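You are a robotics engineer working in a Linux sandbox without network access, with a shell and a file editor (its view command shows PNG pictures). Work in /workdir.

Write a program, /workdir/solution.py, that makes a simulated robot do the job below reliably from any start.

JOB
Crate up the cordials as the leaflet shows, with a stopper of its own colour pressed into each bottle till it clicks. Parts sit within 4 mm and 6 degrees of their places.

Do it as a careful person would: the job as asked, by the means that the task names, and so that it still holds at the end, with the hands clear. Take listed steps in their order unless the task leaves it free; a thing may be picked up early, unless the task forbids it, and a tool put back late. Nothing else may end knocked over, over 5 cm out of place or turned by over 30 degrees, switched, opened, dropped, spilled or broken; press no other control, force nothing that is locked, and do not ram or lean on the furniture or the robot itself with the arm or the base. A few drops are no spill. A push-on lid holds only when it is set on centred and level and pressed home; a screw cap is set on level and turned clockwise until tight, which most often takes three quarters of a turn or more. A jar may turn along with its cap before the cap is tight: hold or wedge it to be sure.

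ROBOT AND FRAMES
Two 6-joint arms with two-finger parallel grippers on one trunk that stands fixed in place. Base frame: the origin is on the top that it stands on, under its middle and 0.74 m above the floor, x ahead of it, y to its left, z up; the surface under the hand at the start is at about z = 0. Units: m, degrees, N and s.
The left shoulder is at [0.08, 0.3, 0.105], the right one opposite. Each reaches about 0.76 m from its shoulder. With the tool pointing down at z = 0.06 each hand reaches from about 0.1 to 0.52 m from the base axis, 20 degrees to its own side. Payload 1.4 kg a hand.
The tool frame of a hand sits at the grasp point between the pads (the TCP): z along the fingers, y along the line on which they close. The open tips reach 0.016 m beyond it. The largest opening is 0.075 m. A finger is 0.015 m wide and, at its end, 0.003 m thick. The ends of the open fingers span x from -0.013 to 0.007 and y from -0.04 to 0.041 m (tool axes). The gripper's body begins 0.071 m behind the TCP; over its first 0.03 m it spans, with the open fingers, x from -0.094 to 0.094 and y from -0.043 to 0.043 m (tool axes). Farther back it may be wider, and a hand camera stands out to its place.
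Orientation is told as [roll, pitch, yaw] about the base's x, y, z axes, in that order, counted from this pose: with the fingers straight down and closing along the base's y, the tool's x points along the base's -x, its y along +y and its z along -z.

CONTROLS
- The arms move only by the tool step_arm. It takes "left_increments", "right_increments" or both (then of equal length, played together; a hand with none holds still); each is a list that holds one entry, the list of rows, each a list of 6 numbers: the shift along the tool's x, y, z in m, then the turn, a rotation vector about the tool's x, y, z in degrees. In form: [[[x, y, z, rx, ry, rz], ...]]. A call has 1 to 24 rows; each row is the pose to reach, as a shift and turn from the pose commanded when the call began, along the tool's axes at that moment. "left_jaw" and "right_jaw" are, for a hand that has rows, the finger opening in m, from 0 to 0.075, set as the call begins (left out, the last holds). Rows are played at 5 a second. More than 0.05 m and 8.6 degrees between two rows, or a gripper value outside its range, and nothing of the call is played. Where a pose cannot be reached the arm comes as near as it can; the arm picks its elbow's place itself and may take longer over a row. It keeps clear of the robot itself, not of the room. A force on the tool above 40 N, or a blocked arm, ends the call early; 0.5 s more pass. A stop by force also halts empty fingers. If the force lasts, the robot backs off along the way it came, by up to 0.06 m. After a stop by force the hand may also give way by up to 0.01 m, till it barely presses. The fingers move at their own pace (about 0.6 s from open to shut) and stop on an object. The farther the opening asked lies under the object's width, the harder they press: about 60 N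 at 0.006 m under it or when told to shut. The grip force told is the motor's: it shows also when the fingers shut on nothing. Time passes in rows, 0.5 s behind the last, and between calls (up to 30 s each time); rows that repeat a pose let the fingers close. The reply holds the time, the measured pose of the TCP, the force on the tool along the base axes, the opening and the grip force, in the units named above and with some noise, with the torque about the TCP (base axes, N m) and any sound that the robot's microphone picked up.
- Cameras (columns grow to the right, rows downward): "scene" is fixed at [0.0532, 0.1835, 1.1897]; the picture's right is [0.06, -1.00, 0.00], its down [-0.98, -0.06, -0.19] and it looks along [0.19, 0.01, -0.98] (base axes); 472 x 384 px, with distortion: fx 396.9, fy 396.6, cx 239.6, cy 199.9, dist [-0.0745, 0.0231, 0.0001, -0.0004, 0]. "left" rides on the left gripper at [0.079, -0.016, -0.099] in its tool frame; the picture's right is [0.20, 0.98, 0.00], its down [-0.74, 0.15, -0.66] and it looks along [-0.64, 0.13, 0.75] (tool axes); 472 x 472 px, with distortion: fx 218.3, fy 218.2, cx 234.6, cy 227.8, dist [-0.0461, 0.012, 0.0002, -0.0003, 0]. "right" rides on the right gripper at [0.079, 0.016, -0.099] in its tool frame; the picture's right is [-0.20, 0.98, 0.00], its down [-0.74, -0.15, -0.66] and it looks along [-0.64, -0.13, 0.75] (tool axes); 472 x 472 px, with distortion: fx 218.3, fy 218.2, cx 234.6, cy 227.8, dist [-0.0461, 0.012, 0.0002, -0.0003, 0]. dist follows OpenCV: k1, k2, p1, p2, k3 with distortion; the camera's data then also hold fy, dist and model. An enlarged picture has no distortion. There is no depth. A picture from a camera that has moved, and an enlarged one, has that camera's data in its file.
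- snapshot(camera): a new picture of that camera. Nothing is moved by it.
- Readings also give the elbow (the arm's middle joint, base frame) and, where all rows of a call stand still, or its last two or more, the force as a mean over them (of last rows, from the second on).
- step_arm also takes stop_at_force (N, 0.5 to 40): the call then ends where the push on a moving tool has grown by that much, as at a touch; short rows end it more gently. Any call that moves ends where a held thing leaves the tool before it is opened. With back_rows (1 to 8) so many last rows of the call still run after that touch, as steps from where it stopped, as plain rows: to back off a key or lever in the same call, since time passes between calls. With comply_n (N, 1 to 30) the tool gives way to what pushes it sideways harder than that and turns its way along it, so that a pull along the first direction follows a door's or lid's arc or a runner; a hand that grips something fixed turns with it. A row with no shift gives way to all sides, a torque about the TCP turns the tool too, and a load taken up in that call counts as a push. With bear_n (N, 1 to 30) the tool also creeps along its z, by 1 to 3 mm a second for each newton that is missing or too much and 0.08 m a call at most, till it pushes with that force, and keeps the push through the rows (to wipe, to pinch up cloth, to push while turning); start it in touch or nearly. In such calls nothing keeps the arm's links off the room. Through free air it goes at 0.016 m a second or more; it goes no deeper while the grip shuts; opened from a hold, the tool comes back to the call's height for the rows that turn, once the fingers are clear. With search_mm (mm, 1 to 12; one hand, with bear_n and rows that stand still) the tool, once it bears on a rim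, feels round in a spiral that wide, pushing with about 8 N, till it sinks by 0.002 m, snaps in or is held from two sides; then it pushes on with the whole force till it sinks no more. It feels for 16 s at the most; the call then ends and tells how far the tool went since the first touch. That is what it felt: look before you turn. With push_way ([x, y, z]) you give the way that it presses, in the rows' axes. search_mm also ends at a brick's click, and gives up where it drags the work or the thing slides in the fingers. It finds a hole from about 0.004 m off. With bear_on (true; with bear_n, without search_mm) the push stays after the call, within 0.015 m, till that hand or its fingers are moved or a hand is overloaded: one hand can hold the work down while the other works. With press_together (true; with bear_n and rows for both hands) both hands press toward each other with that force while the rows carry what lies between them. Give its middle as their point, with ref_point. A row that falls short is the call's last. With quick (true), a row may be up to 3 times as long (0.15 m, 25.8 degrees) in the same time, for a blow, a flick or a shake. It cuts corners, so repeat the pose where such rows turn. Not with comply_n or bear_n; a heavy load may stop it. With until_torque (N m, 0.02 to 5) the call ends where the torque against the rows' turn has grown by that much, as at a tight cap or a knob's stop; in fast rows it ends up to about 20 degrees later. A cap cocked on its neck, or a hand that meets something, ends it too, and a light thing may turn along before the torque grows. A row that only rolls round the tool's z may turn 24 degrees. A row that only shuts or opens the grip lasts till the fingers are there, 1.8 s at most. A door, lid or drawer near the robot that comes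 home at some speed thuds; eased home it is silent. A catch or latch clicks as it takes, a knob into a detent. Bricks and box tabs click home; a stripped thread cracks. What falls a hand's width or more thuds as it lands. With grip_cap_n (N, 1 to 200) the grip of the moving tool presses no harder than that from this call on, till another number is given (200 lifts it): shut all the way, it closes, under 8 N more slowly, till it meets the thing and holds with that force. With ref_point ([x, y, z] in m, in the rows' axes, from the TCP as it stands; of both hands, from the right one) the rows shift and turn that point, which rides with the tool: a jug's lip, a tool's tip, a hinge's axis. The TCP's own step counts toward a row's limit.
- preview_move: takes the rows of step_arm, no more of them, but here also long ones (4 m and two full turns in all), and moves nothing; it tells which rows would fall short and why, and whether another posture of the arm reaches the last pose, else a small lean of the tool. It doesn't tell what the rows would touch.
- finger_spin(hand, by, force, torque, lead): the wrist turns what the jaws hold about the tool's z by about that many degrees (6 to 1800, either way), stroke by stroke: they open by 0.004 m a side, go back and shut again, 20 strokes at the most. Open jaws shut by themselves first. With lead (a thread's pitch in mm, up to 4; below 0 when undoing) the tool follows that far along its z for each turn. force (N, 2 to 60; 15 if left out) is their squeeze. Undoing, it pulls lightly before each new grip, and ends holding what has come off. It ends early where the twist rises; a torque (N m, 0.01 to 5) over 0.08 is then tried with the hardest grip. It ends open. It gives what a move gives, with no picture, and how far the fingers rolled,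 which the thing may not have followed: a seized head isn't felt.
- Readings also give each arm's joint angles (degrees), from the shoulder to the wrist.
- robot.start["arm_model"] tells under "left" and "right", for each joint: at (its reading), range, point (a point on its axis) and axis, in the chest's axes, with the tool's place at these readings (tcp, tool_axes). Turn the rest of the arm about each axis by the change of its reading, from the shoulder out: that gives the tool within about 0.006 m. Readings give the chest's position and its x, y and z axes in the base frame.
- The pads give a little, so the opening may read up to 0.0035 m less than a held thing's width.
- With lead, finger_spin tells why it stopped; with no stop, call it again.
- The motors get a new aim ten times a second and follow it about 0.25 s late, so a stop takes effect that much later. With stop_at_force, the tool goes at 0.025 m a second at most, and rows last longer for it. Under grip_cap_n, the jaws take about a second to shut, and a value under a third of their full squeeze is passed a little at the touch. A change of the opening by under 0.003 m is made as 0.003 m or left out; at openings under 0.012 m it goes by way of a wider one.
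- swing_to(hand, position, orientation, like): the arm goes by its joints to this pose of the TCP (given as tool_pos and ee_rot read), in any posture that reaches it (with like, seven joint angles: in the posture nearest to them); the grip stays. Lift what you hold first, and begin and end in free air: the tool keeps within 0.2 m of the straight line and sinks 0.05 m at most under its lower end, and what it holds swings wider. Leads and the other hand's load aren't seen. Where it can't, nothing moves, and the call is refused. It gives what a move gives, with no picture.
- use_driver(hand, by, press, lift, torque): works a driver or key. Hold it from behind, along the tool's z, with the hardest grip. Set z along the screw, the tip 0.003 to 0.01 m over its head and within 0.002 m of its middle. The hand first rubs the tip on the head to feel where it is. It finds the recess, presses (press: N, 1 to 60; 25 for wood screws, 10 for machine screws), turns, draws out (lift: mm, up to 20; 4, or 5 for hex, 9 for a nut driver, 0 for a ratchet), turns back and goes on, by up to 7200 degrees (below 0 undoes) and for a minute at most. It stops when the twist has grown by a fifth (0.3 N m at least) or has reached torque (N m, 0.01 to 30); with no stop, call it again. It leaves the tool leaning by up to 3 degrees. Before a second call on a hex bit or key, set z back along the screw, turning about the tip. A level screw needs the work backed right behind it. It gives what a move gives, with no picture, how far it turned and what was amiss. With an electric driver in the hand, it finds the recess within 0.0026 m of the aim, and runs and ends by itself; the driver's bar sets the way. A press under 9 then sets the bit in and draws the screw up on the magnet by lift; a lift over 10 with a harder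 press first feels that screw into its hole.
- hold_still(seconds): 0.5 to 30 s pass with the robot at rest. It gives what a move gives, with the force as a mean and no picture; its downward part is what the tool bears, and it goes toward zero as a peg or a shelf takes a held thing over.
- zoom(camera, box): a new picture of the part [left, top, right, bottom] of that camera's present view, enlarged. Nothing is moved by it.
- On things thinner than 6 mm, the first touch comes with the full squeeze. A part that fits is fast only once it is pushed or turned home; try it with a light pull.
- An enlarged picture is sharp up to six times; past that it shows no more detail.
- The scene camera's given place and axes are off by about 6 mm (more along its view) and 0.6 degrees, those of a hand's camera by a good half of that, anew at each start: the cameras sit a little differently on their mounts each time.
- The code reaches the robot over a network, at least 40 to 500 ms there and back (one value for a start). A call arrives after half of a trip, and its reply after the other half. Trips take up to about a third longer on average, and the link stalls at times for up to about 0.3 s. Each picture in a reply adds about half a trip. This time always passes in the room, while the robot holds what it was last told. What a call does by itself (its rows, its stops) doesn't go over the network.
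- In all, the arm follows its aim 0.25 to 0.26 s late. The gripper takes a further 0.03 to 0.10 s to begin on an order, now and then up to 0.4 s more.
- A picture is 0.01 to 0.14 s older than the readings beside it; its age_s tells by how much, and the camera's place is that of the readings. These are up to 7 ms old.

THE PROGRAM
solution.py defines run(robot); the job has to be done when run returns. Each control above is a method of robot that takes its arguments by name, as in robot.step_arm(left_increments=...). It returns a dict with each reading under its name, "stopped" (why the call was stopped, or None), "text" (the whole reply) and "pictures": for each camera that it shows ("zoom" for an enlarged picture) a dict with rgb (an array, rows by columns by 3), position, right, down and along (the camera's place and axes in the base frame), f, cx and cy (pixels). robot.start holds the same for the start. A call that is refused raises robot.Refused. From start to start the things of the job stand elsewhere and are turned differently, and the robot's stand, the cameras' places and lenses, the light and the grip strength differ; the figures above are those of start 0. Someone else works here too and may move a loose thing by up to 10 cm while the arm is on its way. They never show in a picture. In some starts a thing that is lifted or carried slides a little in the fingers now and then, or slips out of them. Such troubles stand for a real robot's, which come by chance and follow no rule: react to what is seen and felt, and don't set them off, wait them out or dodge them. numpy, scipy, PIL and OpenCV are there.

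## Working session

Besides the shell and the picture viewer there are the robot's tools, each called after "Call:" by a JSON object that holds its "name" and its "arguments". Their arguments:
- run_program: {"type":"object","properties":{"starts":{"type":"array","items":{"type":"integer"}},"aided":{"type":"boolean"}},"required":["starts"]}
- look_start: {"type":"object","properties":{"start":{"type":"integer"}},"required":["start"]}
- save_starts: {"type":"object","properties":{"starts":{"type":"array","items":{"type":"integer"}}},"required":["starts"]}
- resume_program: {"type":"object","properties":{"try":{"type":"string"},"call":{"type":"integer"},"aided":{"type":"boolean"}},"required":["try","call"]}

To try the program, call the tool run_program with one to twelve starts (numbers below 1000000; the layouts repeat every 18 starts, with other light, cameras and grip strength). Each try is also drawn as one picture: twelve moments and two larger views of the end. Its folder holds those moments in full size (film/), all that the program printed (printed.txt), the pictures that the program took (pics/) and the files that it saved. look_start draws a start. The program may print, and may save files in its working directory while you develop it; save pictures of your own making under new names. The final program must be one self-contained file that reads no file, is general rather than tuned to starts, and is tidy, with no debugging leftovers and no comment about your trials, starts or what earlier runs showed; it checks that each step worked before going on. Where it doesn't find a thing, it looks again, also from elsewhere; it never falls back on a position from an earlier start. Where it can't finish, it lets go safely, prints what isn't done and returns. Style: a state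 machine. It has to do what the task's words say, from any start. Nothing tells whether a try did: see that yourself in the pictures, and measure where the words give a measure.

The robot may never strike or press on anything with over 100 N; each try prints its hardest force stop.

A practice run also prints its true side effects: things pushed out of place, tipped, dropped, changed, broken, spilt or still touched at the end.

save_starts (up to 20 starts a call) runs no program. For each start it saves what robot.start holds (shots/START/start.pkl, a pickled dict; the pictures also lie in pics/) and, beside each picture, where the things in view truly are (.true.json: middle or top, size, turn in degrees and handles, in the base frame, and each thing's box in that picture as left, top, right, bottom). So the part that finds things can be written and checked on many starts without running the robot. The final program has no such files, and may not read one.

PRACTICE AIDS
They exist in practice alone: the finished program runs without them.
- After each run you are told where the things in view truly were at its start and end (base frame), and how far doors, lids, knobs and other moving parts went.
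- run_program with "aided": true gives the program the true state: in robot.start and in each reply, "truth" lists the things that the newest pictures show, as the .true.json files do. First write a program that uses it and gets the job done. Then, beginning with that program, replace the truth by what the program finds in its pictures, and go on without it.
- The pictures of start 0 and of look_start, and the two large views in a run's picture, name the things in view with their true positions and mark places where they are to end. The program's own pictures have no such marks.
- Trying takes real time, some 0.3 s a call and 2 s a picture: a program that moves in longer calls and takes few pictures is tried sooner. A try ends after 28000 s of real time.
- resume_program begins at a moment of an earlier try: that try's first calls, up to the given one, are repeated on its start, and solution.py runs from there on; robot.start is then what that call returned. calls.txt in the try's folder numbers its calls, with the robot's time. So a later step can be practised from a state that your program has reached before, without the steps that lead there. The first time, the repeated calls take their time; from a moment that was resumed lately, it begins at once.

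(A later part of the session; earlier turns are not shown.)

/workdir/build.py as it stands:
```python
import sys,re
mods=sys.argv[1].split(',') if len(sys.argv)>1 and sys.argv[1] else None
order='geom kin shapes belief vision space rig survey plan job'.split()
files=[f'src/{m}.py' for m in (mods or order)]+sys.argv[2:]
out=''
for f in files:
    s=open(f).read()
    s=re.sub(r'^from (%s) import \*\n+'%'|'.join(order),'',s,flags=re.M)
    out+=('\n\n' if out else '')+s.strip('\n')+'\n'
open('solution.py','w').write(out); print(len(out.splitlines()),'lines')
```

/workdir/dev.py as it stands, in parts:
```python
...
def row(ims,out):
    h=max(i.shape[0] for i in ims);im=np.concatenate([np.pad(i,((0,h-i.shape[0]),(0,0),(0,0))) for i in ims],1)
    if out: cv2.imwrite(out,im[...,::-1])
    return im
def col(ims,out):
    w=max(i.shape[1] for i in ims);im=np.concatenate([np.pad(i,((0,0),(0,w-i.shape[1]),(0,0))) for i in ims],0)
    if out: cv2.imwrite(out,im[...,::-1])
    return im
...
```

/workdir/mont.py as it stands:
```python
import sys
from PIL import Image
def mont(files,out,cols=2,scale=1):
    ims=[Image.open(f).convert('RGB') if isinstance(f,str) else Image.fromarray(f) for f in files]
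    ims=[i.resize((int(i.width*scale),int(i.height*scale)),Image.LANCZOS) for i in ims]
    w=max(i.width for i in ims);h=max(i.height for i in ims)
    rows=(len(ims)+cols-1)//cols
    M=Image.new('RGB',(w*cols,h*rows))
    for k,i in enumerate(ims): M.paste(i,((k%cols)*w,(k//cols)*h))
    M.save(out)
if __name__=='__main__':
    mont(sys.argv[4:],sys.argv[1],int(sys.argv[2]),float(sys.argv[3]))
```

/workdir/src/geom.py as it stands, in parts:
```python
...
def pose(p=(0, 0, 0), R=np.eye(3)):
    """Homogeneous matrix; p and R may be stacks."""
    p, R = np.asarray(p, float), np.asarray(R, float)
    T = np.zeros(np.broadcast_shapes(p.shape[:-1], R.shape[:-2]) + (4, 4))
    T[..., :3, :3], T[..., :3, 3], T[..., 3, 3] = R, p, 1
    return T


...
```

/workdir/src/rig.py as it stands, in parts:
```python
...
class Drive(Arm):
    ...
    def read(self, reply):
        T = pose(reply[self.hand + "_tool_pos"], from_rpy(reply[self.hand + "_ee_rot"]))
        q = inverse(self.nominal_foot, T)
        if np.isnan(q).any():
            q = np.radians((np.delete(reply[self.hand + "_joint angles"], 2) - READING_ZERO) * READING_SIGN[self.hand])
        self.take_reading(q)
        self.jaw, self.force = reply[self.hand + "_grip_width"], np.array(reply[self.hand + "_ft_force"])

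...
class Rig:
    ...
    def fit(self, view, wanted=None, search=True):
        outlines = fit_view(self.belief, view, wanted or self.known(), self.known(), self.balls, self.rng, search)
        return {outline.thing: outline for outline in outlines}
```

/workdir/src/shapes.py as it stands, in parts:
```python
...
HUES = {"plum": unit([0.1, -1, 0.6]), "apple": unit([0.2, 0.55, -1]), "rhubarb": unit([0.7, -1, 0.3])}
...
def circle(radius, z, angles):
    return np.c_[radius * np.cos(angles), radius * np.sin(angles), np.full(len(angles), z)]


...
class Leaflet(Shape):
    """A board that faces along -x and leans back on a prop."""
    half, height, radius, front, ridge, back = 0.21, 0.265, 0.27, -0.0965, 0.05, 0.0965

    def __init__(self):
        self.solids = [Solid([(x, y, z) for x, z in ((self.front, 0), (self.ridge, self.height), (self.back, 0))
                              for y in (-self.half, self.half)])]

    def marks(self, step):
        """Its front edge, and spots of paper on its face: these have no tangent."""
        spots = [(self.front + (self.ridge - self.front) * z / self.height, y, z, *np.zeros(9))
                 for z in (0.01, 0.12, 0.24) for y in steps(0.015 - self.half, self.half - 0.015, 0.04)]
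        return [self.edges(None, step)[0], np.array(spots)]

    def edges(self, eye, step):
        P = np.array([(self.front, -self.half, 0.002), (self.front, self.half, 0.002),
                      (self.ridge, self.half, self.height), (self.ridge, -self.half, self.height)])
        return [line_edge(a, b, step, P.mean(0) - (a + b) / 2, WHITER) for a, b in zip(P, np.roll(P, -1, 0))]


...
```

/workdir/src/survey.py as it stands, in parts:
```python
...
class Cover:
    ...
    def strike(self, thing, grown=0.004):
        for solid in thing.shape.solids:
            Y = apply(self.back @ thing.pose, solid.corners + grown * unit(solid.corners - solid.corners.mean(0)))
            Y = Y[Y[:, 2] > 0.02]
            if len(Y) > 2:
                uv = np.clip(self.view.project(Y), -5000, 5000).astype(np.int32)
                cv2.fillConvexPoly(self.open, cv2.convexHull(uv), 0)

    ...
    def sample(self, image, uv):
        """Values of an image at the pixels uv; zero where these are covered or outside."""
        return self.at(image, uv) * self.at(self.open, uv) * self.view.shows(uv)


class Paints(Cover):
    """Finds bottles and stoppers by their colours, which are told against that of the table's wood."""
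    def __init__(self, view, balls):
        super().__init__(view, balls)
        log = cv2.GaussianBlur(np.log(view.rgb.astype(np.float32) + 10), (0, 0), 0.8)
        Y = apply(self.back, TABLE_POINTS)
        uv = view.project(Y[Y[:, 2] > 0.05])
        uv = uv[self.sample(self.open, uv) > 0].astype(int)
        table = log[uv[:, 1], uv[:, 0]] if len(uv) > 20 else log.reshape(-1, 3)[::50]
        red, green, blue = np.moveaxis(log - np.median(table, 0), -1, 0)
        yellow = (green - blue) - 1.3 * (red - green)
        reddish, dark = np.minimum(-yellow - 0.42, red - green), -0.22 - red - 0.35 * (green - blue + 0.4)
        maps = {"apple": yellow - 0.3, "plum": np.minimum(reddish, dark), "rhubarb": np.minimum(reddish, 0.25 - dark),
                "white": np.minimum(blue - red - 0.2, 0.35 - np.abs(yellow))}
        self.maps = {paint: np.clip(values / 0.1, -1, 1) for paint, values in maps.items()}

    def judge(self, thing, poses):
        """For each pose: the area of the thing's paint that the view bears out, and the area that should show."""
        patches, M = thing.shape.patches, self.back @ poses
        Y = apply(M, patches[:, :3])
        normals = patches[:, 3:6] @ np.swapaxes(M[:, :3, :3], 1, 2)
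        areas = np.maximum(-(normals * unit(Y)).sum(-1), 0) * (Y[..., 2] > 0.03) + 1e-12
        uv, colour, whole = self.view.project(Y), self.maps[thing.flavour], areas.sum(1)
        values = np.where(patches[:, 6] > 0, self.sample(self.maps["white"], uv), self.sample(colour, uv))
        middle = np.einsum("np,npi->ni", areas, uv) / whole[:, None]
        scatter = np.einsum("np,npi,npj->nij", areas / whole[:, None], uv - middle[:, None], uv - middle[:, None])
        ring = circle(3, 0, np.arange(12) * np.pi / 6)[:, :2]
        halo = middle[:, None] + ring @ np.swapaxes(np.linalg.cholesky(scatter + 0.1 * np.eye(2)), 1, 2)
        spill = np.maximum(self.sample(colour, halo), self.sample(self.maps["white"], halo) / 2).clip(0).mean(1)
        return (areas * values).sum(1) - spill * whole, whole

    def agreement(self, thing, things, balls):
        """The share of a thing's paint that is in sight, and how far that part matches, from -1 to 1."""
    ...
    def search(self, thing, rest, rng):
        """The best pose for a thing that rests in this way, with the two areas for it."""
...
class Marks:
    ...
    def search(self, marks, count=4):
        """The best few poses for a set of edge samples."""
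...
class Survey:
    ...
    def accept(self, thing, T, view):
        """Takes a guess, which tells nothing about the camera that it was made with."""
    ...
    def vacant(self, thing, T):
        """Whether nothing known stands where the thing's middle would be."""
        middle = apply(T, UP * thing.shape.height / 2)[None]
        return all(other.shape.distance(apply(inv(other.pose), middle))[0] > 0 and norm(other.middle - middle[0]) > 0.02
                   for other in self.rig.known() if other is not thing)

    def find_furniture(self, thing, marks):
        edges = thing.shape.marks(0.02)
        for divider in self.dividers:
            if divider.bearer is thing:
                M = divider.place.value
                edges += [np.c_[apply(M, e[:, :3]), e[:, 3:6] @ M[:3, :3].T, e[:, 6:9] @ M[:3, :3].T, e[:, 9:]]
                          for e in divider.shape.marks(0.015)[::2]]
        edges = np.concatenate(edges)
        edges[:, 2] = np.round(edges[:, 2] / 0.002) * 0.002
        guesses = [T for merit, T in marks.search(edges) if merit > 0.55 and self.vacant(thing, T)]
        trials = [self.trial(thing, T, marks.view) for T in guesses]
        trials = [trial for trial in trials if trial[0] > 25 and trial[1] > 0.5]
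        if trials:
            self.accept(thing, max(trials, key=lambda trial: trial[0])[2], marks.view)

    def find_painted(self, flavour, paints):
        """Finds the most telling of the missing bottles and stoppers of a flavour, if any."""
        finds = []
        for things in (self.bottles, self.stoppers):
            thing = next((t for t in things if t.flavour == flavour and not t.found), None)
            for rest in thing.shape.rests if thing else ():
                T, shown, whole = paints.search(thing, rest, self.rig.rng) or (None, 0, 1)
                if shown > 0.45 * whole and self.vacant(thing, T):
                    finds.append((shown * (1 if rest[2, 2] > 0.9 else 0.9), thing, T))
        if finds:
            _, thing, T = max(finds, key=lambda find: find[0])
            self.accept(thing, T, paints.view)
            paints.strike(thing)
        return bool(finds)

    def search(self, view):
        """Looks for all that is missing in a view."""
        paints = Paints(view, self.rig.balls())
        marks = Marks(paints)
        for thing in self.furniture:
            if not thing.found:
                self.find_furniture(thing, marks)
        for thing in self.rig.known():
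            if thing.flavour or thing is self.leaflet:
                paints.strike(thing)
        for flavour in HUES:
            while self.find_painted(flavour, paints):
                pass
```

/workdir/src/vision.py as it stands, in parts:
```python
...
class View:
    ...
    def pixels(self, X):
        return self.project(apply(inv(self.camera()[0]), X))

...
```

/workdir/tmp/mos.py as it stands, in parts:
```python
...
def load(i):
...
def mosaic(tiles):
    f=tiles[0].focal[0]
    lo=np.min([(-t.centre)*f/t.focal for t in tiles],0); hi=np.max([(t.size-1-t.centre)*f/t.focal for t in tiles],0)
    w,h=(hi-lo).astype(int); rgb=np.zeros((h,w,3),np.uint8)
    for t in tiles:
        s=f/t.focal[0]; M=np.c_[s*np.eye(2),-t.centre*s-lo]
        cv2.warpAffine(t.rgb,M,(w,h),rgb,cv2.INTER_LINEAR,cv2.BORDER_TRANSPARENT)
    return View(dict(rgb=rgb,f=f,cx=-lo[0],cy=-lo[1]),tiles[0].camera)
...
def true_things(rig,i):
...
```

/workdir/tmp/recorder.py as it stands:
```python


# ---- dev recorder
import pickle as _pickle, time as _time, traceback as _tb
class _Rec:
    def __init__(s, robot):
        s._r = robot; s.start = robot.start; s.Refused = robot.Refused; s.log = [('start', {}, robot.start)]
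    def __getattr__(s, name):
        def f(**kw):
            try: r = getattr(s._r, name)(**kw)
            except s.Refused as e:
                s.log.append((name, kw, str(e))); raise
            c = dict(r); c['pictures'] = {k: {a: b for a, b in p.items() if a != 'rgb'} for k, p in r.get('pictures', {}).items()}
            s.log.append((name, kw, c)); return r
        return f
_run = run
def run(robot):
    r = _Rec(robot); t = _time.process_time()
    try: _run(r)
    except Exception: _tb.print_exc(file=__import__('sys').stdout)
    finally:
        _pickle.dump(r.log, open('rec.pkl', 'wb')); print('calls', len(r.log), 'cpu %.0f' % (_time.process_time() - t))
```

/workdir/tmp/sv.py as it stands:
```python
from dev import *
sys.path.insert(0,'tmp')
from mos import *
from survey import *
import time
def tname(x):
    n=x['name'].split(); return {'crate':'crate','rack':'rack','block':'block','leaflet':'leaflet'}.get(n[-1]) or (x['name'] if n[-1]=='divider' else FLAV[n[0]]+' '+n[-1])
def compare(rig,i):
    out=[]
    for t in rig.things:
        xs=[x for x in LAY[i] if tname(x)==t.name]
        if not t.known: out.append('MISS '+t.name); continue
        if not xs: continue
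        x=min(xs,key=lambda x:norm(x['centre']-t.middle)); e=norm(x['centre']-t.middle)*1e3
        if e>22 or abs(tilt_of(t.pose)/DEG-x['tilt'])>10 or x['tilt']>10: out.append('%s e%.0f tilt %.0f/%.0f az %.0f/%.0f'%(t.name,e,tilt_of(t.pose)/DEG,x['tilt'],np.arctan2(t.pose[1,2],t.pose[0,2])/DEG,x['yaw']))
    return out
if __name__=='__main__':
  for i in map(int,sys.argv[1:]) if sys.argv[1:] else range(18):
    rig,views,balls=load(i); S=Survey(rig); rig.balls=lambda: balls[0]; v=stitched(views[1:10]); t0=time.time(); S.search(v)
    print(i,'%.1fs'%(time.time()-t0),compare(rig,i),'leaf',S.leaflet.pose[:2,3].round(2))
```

View /workdir/tmp/a.png

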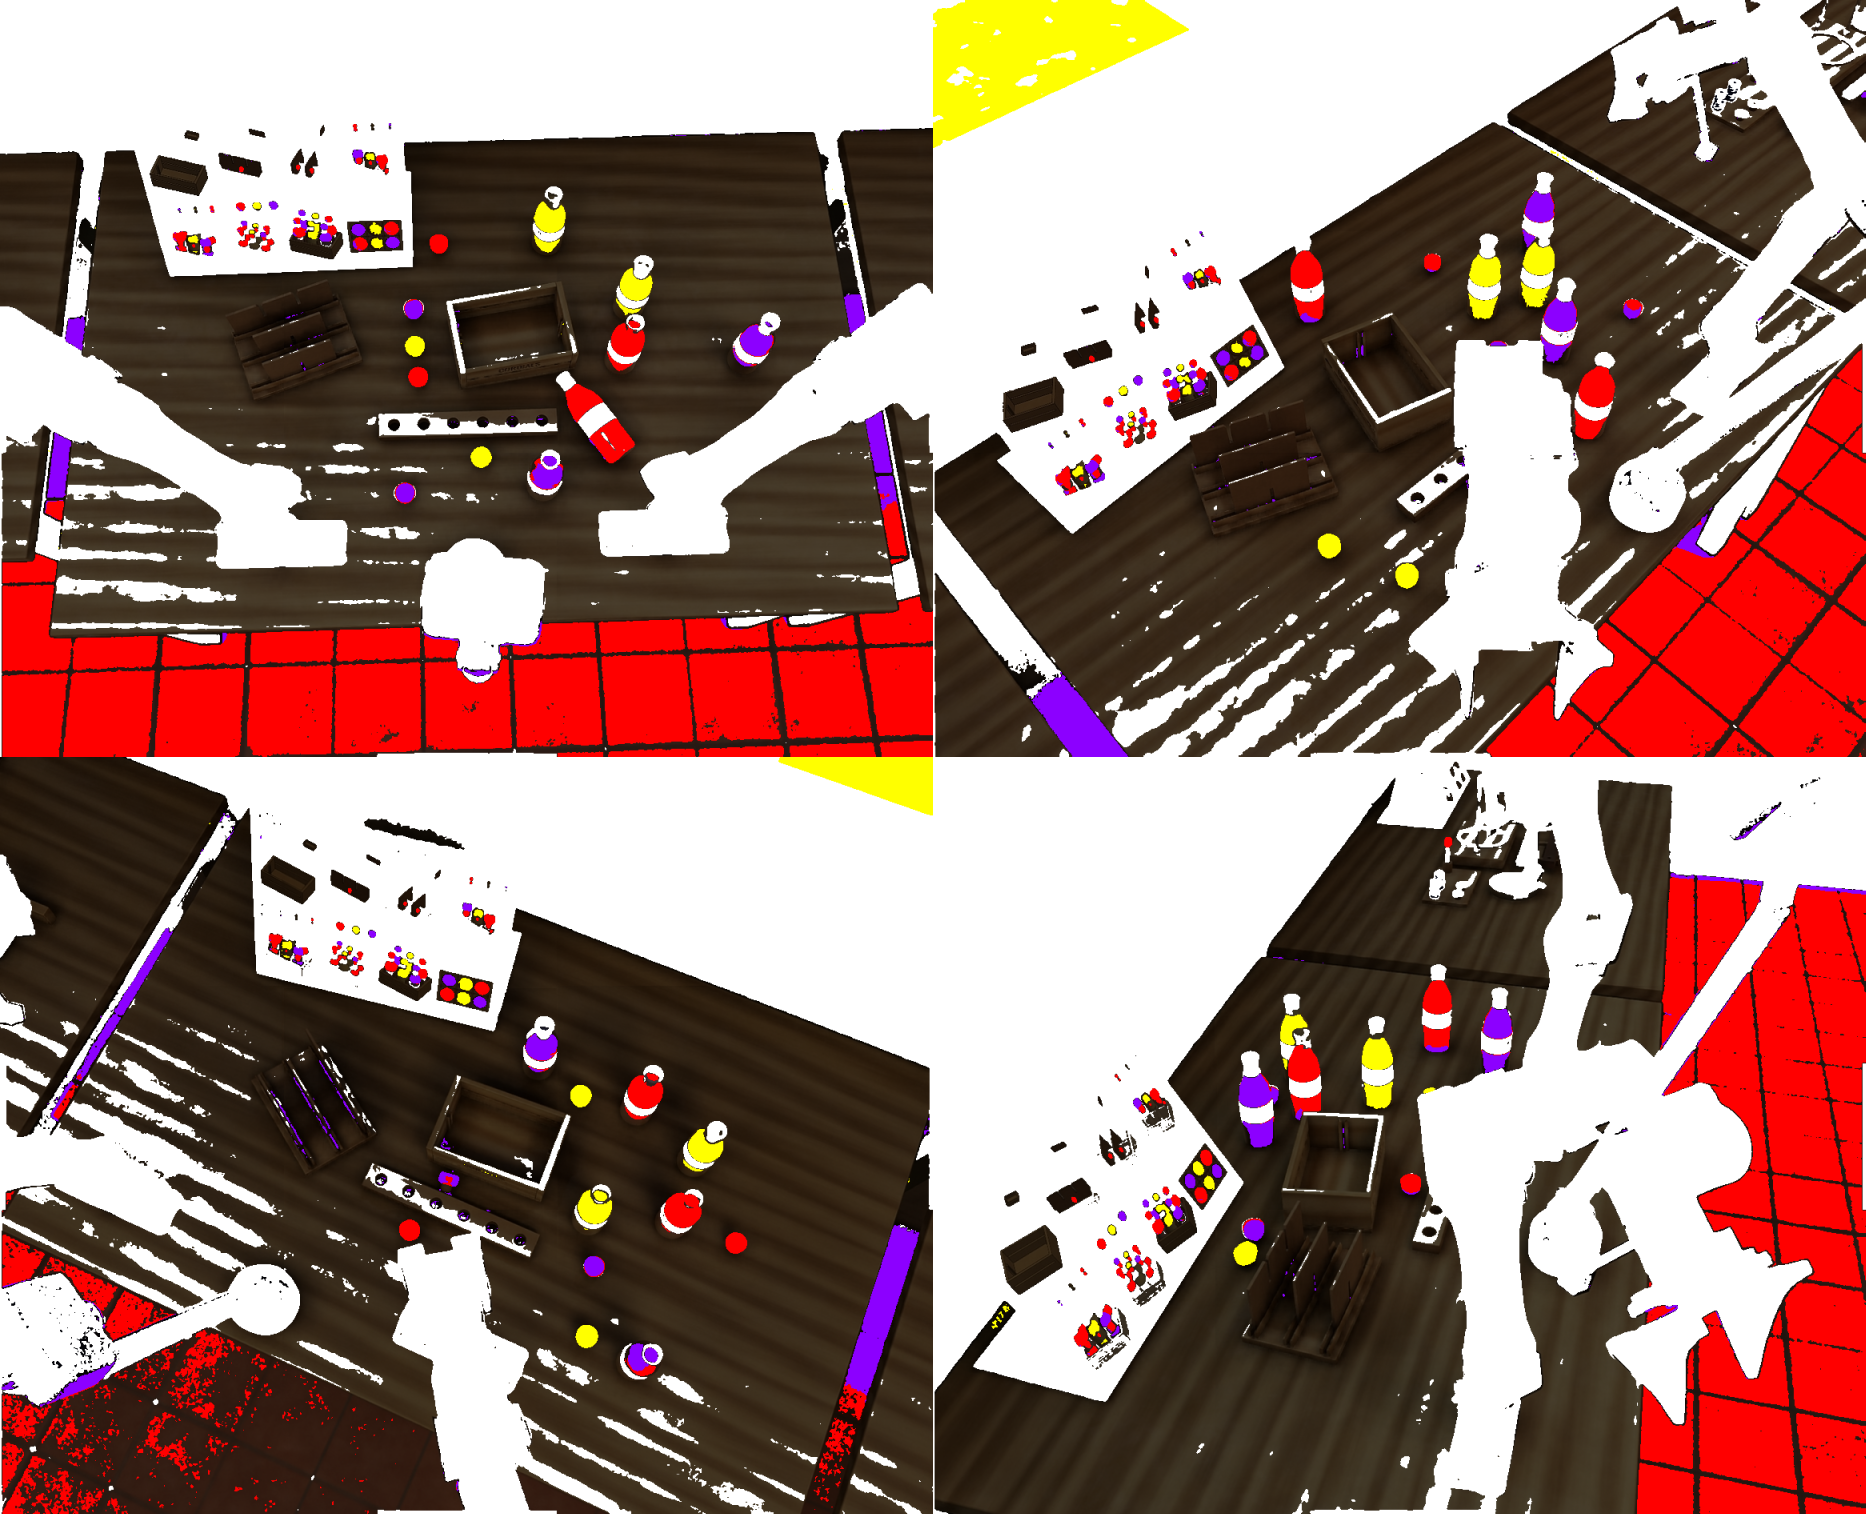

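```bash
cd /workdir; python3 - <<'E'
s=open('src/shapes.py').read()
s=s.replace("0.21, 0.265, 0.27, -0.0965, 0.05, 0.0965","0.2103, 0.2663, 0.27, -0.0972, 0.0507, 0.0965").replace("(self.front, -self.half, 0.002), (self.front, self.half, 0.002)","(self.front, -self.half, 0.0007), (self.front, self.half, 0.0007)")
open('src/shapes.py','w').write(s)
s=open('src/survey.py').read()
a=s.index("        reddish, dark ="); b=s.index("    def judge(")
s=s[:a]+'''        reddish, dark = np.minimum(-yellow - 0.42, red - green), -0.25 - red - 0.7 * (green - blue + 0.4)
        white = np.minimum(np.minimum(blue - red - 0.22, red + 0.7), 0.35 - np.abs(yellow))
        maps = {"apple": yellow - 0.3, "plum": np.minimum(reddish, dark), "rhubarb": np.minimum(reddish, 0.12 - dark)}
        self.maps = {paint: np.clip(np.maximum(values, np.minimum(white, 0)) / 0.1, -1, 1) for paint, values in maps.items()}
        self.maps["white"] = np.clip(white / 0.1, -1, 1)

'''+s[b:]
s=s.replace('''np.maximum(self.sample(colour, halo), self.sample(self.maps["white"], halo) / 2).clip(0).mean(1)''','''np.maximum(2 * self.sample(colour, halo), self.sample(self.maps["white"], halo) / 2).clip(0).mean(1)''')
s=s.replace('''        ring = circle(3, 0, np.arange(12) * np.pi / 6)[:, :2]''','''        ring = circle(3.2, 0, np.arange(12) * np.pi / 6)[:, :2]''')
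a=s.index("    def find_painted("); b=s.index("    def search(self, view):")
s=s[:a]+'''    def guesses(self, thing, paints):
        """Poses in which the thing may rest, each with the area of paint that speaks for it."""
        found = [paints.search(thing, rest, self.rig.rng) for rest in thing.shape.rests]
        return [(shown * (1 if T[2, 2] > 0.9 else 0.85), T) for T, shown, whole in filter(None, found)
                if shown > 0.4 * whole and self.vacant(thing, T)]

    def find_painted(self, things, paints):
        """Finds missing bottles or stoppers, the most telling first."""
        best = {}
        while True:
            wanted = {thing.flavour: thing for thing in things if not thing.found}
            for flavour in wanted.keys() - best.keys():
                best[flavour] = max(self.guesses(wanted[flavour], paints), key=lambda guess: guess[0], default=(0, None))
            flavour = max(wanted, key=lambda name: best[name][0], default=None)
            if flavour is None or not best[flavour][0]:
                return
            thing, T = wanted[flavour], best.pop(flavour)[1]
            if self.vacant(thing, T):
                self.accept(thing, T, paints.view)
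                paints.strike(thing)

'''+s[b:]
s=s.replace('''        for flavour in HUES:
            while self.find_painted(flavour, paints):
                pass
''','''        for things in (self.bottles, self.stoppers):
            self.find_painted(things, paints)
''')
s=s.replace("for flavour in wanted.keys() - best.keys():","for flavour in sorted(wanted.keys() - best.keys()):")
s=s.replace("if merit > 0.55 and","if merit > 0.6 and")
open('src/survey.py','w').write(s)
E
./py tmp/sv.py
```

```text
0 6.5s [] leaf [0.67 0.54]
1 6.4s ['MISS apple bottle', 'MISS plum stopper'] leaf [0.62 0.45]
2 6.6s ['rhubarb bottle e7 tilt 90/90 az 33/115'] leaf [0.64 0.3 ]
3 6.3s ['apple stopper e11 tilt 67/90 az 12/98', 'rhubarb stopper e891 tilt 0/0 az 0/-91', 'rhubarb stopper e876 tilt 0/0 az 154/-91'] leaf [0.63 0.27]
4 5.6s ['MISS plum bottle', 'MISS apple stopper', 'apple stopper e5 tilt 73/90 az -168/91'] leaf [0.67 0.14]
5 5.3s ['MISS block', 'MISS plum stopper', 'MISS rhubarb stopper'] leaf [0.67 0.43]
6 5.7s ['rhubarb bottle e57 tilt 90/0 az -80/-158', 'MISS plum stopper'] leaf [0.63 0.52]
7 6.0s ['rhubarb stopper e17 tilt 91/64 az -172/-83'] leaf [0.62 0.56]
8 4.6s ['MISS apple stopper'] leaf [0.36 0.36]
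9 5.7s ['MISS plum bottle'] leaf [0.64 0.54]
10 5.8s ['MISS block', 'plum stopper e469 tilt 0/0 az 102/21'] leaf [0.66 0.29]
11 6.1s [] leaf [0.66 0.36]
12 6.3s ['MISS plum bottle', 'plum stopper e149 tilt 0/0 az 0/114', 'rhubarb stopper e17 tilt 55/0 az -118/124'] leaf [0.63 0.09]
13 6.8s [] leaf [0.65 0.21]
14 6.4s ['plum stopper e13 tilt 64/64 az -174/87'] leaf [0.64 0.35]
15 6.1s ['MISS block', 'MISS apple bottle', 'plum stopper e22 tilt 93/0 az -180/35', 'apple stopper e351 tilt 65/0 az 146/19', 'MISS rhubarb stopper'] leaf [0.62 0.17]
16 6.7s [] leaf [0.64 0.05]
17 6.8s ['plum bottle e59 tilt 90/0 az -37/178', 'apple stopper e10 tilt 0/64 az -72/-72'] leaf [0.62 0.15]
```

```bash
cd /workdir; cat > tmp/t.py <<'E'
from dev import *
sys.path.insert(0,'tmp')
from sv import *
ims=[]
for i,name in ((3,'rhubarb stopper'),(4,'plum bottle'),(9,'plum bottle'),(12,'plum bottle'),(17,'plum bottle'),(6,'rhubarb bottle'),(12,'rhubarb stopper')):
    rig,views,balls=load(i); rig.balls=lambda: balls[0]; v=mosaic(views[1:10]); true_things(rig,i); rig.fit(v)
    P=Paints(v,balls[0]); im=(v.rgb*.35).astype(np.uint8)
    for k,c in dict(plum=(140,0,255),apple=(255,255,0),rhubarb=(255,0,0),white=(255,255,255)).items(): im[P.maps[k]>0]=c
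    im[P.open==0]//=2
    for t in rig.things:
        if t.name==name:
            s,w=P.judge(t,t.pose[None]); print(i,name,(s/w).round(2),np.round(P.agreement(t,rig.things,balls[0]),2),end='; ')
            u=v.pixels(t.middle).astype(int); cut=lambda a:cv2.resize(np.pad(a,((65,65),(65,65),(0,0)))[u[1]:u[1]+130,u[0]:u[0]+130],(260,260))
            ims.append(col([cut(v.rgb),cut(im)],None))
col([row(ims[:7],None),row(ims[7:],None)],'tmp/a.png')
E
./py tmp/t.py
```

```text
3 rhubarb stopper [0.54] [1.   0.54]; 3 rhubarb stopper [0.6] [1.  0.6]; 4 plum bottle [0.2] [1.  0.2]; 4 plum bottle [0.45] [1.   0.45]; 9 plum bottle [0.03] [0.27 0.85]; 9 plum bottle [0.84] [1.   0.88]; 12 plum bottle [0.08] [1.   0.08]; 12 plum bottle [0.44] [1.   0.48]; 17 plum bottle [0.37] [1.  0.4]; 17 plum bottle [0.43] [1.   0.41]; 6 rhubarb bottle [0.8] [1.   0.83]; 6 rhubarb bottle [0.64] [1.   0.63]; 12 rhubarb stopper [0.22] [0.44 1.  ]; 12 rhubarb stopper [1.] [1. 1.]; 
```

View /workdir/tmp/a.png

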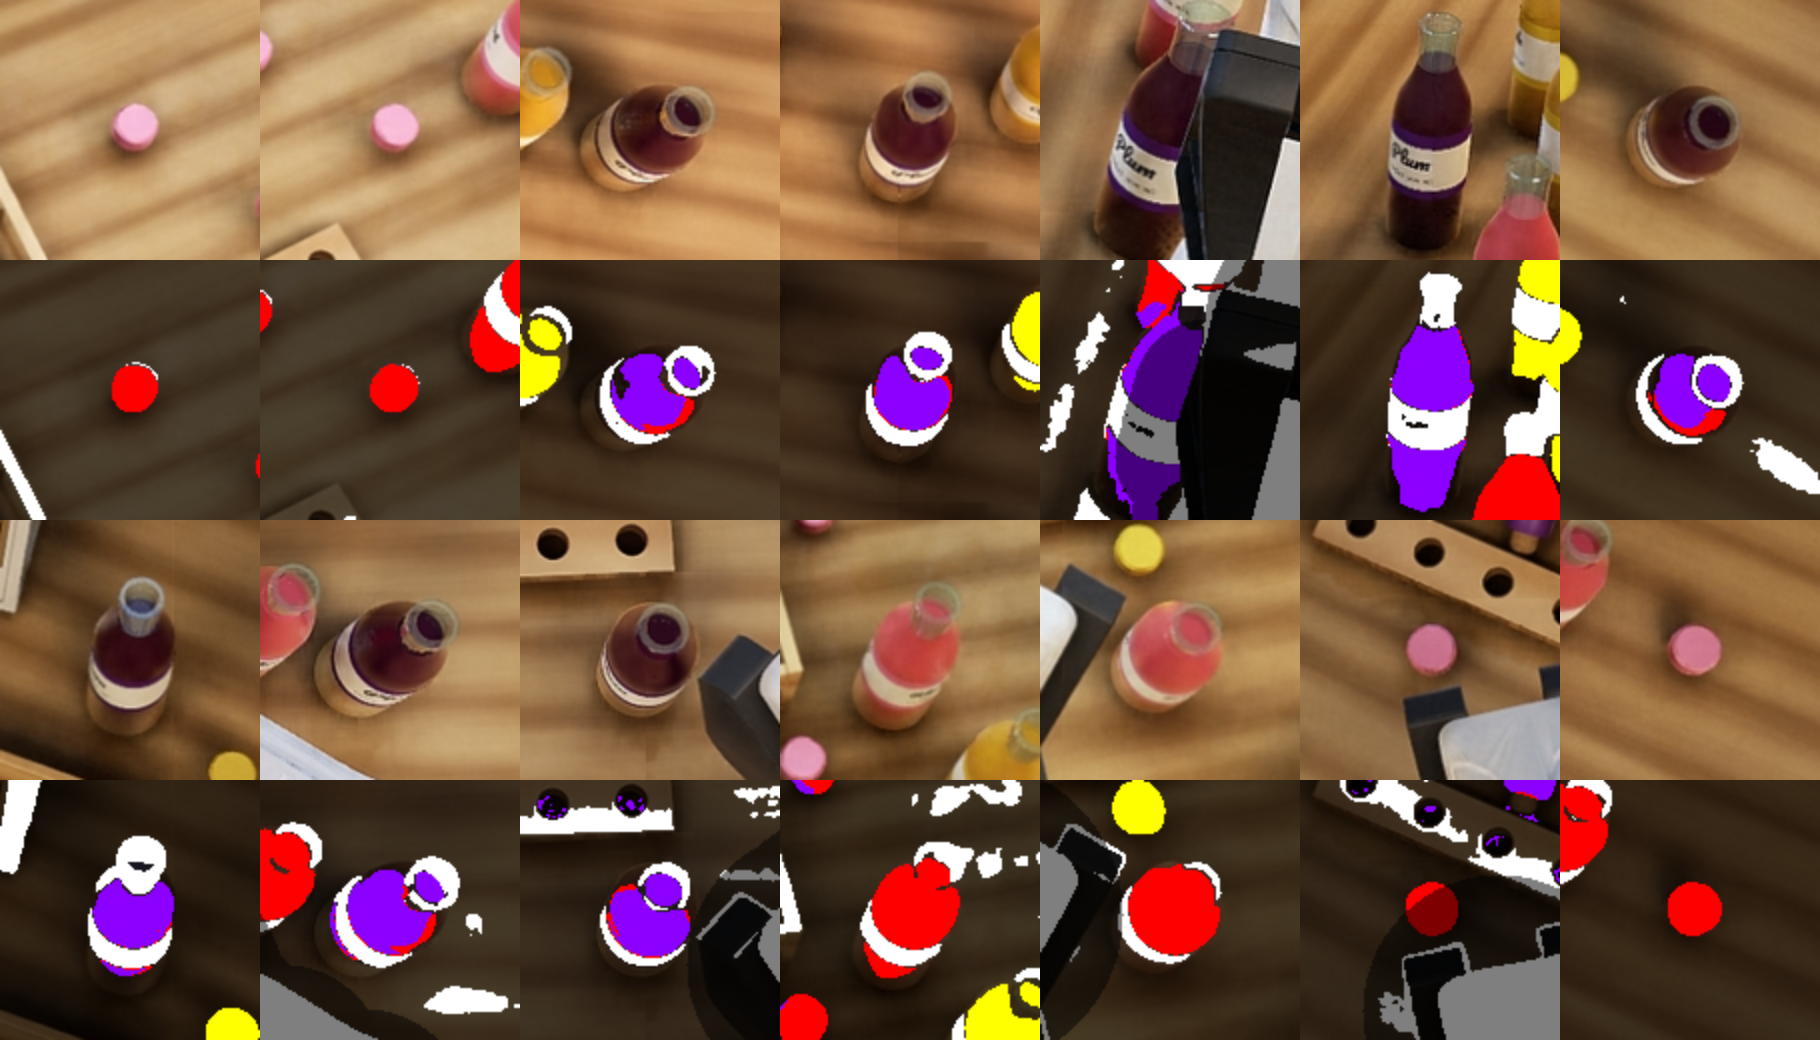

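```bash
cd /workdir; wc -l src/*.py dev.py build.py tmp/recorder.py; cat src/geom.py src/kin.py
```

```text
  159 src/belief.py
  131 src/geom.py
  109 src/kin.py
   33 src/kin0.py
   17 src/lab.py
  173 src/rig.py
  280 src/shapes.py
  135 src/space.py
  292 src/survey.py
  198 src/vision.py
  107 dev.py
   10 build.py
   22 tmp/recorder.py
 1666 total
import cv2
import numpy as np
from scipy import ndimage
from scipy.spatial import ConvexHull

# ---------------------------------------------------------------- geometry

UP = np.array([0.0, 0.0, 1.0])
DEG = np.pi / 180
TOOL_DOWN = np.diag([-1.0, 1.0, -1.0])


def norm(v):
    return np.linalg.norm(v, axis=-1)


def unit(v):
    v = np.asarray(v, float)
    return v / np.maximum(norm(v)[..., None], 1e-12)


def wrap(angle, period=2 * np.pi):
    return (angle + period / 2) % period - period / 2


def skew(v):
    return np.array([[0, -v[2], v[1]], [v[2], 0, -v[0]], [-v[1], v[0], 0.0]])


def rot(v):
    """Rotation matrix of a rotation vector."""
    return cv2.Rodrigues(np.array(v, float))[0]


def rotvec(R):
    v = np.array([R[2, 1] - R[1, 2], R[0, 2] - R[2, 0], R[1, 0] - R[0, 1]]) / 2
    s, c = norm(v), (np.trace(R) - 1) / 2
    if c < -0.99:
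        return cv2.Rodrigues(np.ascontiguousarray(R))[0].ravel()
    return v if s < 1e-9 else v * np.arctan2(s, c) / s


def pose(p=(0, 0, 0), R=np.eye(3)):
    """Homogeneous matrix; p and R may be stacks."""
    p, R = np.asarray(p, float), np.asarray(R, float)
    T = np.zeros(np.broadcast_shapes(p.shape[:-1], R.shape[:-2]) + (4, 4))
    T[..., :3, :3], T[..., :3, 3], T[..., 3, 3] = R, p, 1
    return T


def turn(axis, angle):
    """Pose (or stack of poses) turned about the axis with that number."""
    angle = np.asarray(angle, float)
    i, j = (axis + 1) % 3, (axis + 2) % 3
    T = np.zeros(angle.shape + (4, 4))
    T[..., axis, axis] = T[..., 3, 3] = 1
    T[..., i, i] = T[..., j, j] = np.cos(angle)
    T[..., j, i] = np.sin(angle)
    T[..., i, j] = -T[..., j, i]
    return T


def flat_pose(x, y, yaw=0.0, z=0.0):
    return pose(np.stack(np.broadcast_arrays(x, y, z), -1)) @ turn(2, yaw)


def lifted(T, height):
    return pose(np.multiply.outer(height, UP)) @ T


def inv(T):
    Rt = np.swapaxes(T[..., :3, :3], -1, -2)
    return pose(-(Rt @ T[..., :3, 3:])[..., 0], Rt)


def apply(T, X):
    """Moves the points X by one pose, or by each of a stack of poses."""
    if T.ndim == 2:
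        return np.asarray(X, float) @ T[:3, :3].T + T[:3, 3]
    return np.asarray(X, float) @ np.swapaxes(T[..., :3, :3], -1, -2) + T[..., None, :3, 3]


def twist(x):
    """Pose of a small motion (shift, rotation vector)."""
    return pose(x[:3], rot(x[3:]))


def untwist(T):
    return np.r_[T[:3, 3], rotvec(T[:3, :3])]


def adjoint(T):
    """Carries a small motion from the frame T into the frame that T is given in."""
    A = np.zeros((6, 6))
    A[:3, :3] = A[3:, 3:] = T[:3, :3]
    A[:3, 3:] = skew(T[:3, 3]) @ T[:3, :3]
    return A


def orthonormal(R):
    u, _, vt = np.linalg.svd(R)
    return u @ vt


def yaw_of(T):
    return np.arctan2(T[1, 0], T[0, 0])


def tilt_of(T):
    return np.arccos(np.clip(T[..., 2, 2], -1, 1))


def from_rpy(rpy):
    r, p, y = np.radians(rpy)
    return (turn(2, y) @ turn(1, p) @ turn(0, r))[:3, :3] @ TOOL_DOWN


def to_rpy(R):
    M = R @ TOOL_DOWN
    angles = np.arctan2(M[2, 1], M[2, 2]), -np.arcsin(np.clip(M[2, 0], -1, 1)), np.arctan2(M[1, 0], M[0, 0])
    return [float(a / DEG) for a in angles]


def tool_pose(p, heading, lean):
    """Tool at p, its fingers leaning from straight down toward a heading and closing level."""
    return pose(p) @ turn(2, heading) @ turn(1, -np.asarray(lean)) @ pose(R=TOOL_DOWN)


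def spread(shift, angle):
    """Six standard deviations from one (or three) for the shift and one (or three) for the turn."""
    return np.r_[np.ones(3) * shift, np.ones(3) * angle]
from geom import *

# ---------------------------------------------------------------- arm kinematics
# Joint angles are counted about the axes below, from the posture with the upper arm upright and the fingers down.

HANDS = ("left", "right")
SIDE = {"left": 1, "right": -1}
OTHER = {"left": "right", "right": "left"}
JOINT_AXES = (2, 1, 1, 1, 0, 2)
JOINT_PLACES = np.array([[0, 0, 0], [0.02, 0, 0.105], [0, 0, 0.264], [0.245, 0, 0.06], [0, 0, -0.074], [0, 0, 0]])
WRIST_TO_TOOL = pose([-0.0439, 0, -0.1663], TOOL_DOWN)
READING_ZERO = np.array([0, 0, 90, 90, 90, 0])
READING_SIGN = {"left": np.array([-1, 1, 1, 1, 1, 1]), "right": np.array([1, 1, 1, 1, -1, -1])}
LOWEST = np.radians([-140, -88, -70, -150, -70, -118])
HIGHEST = np.radians([140, 118, 85, -2, 70, 118])
LINK_MASSES = ((1, 1.3, (0, 0, 0.13)), (2, 1.0, (0.12, 0, 0.03)), (3, 0.4, (0.04, 0, -0.074)), (5, 1.0, (0, 0, -0.065)))


def link_frames(foot, q):
    """Frames of the six links and of the tool, for one posture or a stack of them."""
    T, frames = foot, []
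    for k, axis in enumerate(JOINT_AXES):
        link = turn(axis, q[..., k])
        link[..., :3, 3] = JOINT_PLACES[k]
        T = T @ link
        frames.append(T)
    return np.stack(frames + [T @ WRIST_TO_TOOL], -3)


def forward(foot, q):
    return link_frames(foot, q)[..., 6, :, :]


def inverse(foot, T):
    """Joint angles for tool poses, limits aside; NaN where the arm is too short."""
    W = inv(foot) @ T @ inv(WRIST_TO_TOOL)
    swivel = np.arctan2(W[..., 1, 3], W[..., 0, 3])
    W = turn(2, -swivel) @ W
    pitch = np.arctan2(W[..., 0, 2], W[..., 2, 2])
    drop, upper = -JOINT_PLACES[4, 2], JOINT_PLACES[2, 2]
    fore, crook = norm(JOINT_PLACES[3]), np.arctan2(JOINT_PLACES[3, 0], JOINT_PLACES[3, 2])
    x = W[..., 0, 3] + drop * np.sin(pitch) - JOINT_PLACES[1, 0]
    z = W[..., 2, 3] + drop * np.cos(pitch) - JOINT_PLACES[1, 2]
    cosine = (x * x + z * z - upper ** 2 - fore ** 2) / (2 * upper * fore)
    bend = np.arccos(np.where(np.abs(cosine) < 0.99, cosine, np.nan))
    shoulder = np.arctan2(x, z) - np.arctan2(fore * np.sin(bend), upper + fore * np.cos(bend))
    elbow = bend - crook
    return np.stack([swivel, shoulder, elbow, wrap(pitch - shoulder - elbow + 1.5) - 1.5,
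                     -np.arcsin(np.clip(W[..., 1, 2], -1, 1)), np.arctan2(W[..., 1, 0], W[..., 1, 1])], -1)


def joint_twists(frames):
    """Motion in the base frame (shift at the origin, turn) for each joint, as six columns."""
    axes = np.array([frames[k, :3, axis] for k, axis in enumerate(JOINT_AXES)])
    return np.r_[np.cross(frames[:6, :3, 3], axes).T, axes.T]


def joint_torques(frames, point, force):
    """Torque on each joint from a force at a point."""
    return joint_twists(frames).T @ np.r_[force, np.cross(point, force)]


def weight_torques(frames):
    torques = np.zeros(6)
    for link, mass, middle in LINK_MASSES:
        torques[:link + 1] += joint_torques(frames, apply(frames[link], middle), -9.81 * mass * UP)[:link + 1]
    return torques


def ball_chain(a, b, radius, gap=1.2):
    a, b = np.array(a, float), np.array(b, float)
    return [(*p, radius) for p in np.linspace(a, b, int(np.ceil(norm(b - a) / radius / gap)) + 1)]


# The robot's body as balls (x, y, z, radius): for each link, for the hand in the tool's frame, for one shut finger.
LINK_BALLS = [np.array(balls) for balls in (
    ball_chain((0, 0, 0.04), (0.015, 0, 0.1), 0.052),
    ball_chain((0, 0, 0.04), (0, 0, 0.21), 0.042) + [(0, 0, 0.264, 0.056)],
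    [(0.045, 0, 0.045, 0.056)] + ball_chain((0.09, 0, 0.06), (0.21, 0, 0.06), 0.036),
    [(0, 0, 0, 0.045), (0.05, 0, -0.025, 0.038), (0.062, 0, -0.074, 0.042)])]
PALM_BALLS = np.array(
    ball_chain((-0.044, 0, -0.1), (-0.044, 0, -0.175), 0.035) + [(-0.088, 0, -0.093, 0.022)]
    + [ball for y in (-0.031, -0.01, 0.01, 0.031) for ball in ball_chain((-0.08, y, -0.07), (-0.007, y, -0.07), 0.015)])
CAMERA_BALLS = np.array(ball_chain((-0.005, 0, -0.124), (0.065, -0.014, -0.114), 0.009, 1.6) + [(0.087, -0.018, -0.108, 0.02)])
FINGER_BALLS = np.array([ball for z, r, x0, x1 in (
    (0.013, 0.003, -0.012, 0.006), (0.007, 0.0035, -0.016, 0.006), (0, 0.0045, -0.022, 0.007),
    (-0.008, 0.0055, -0.029, 0.008), (-0.018, 0.007, -0.039, 0.009), (-0.03, 0.0095, -0.058, 0.011),
    (-0.047, 0.014, -0.096, 0.013)) for ball in ball_chain((x0 + r, r, z), (x1 - r, r, z), r, 1.4)])
POLE_BALLS = np.array([(0, 0, 0.02, 0.055), (-0.11, 0, 0.66, 0.07)] + ball_chain((0, 0, 0.07), (-0.17, 0, 0.58), 0.03, 1.5))


def finger_balls(jaw):
    finger = FINGER_BALLS + [0, jaw / 2, 0, 0]
    return np.r_[finger, finger * [1, -1, 1, 1]]


def hand_balls(hand, jaw):
    return np.r_[PALM_BALLS, CAMERA_BALLS * [1, SIDE[hand], 1, 1], finger_balls(jaw)]


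def moved_balls(T, balls):
    centres = apply(T, balls[:, :3])
    return np.concatenate([centres, np.broadcast_to(balls[:, 3:], centres.shape[:-1] + (1,))], -1)


def arm_balls(frames, on_tool):
    """Balls of the links and of what rides on the tool, for the frames of one posture or of a stack."""
    parts = [moved_balls(frames[..., k, :, :], balls) for k, balls in enumerate(LINK_BALLS)]
    return np.concatenate(parts + [moved_balls(frames[..., 6, :, :], on_tool)], -2)
```

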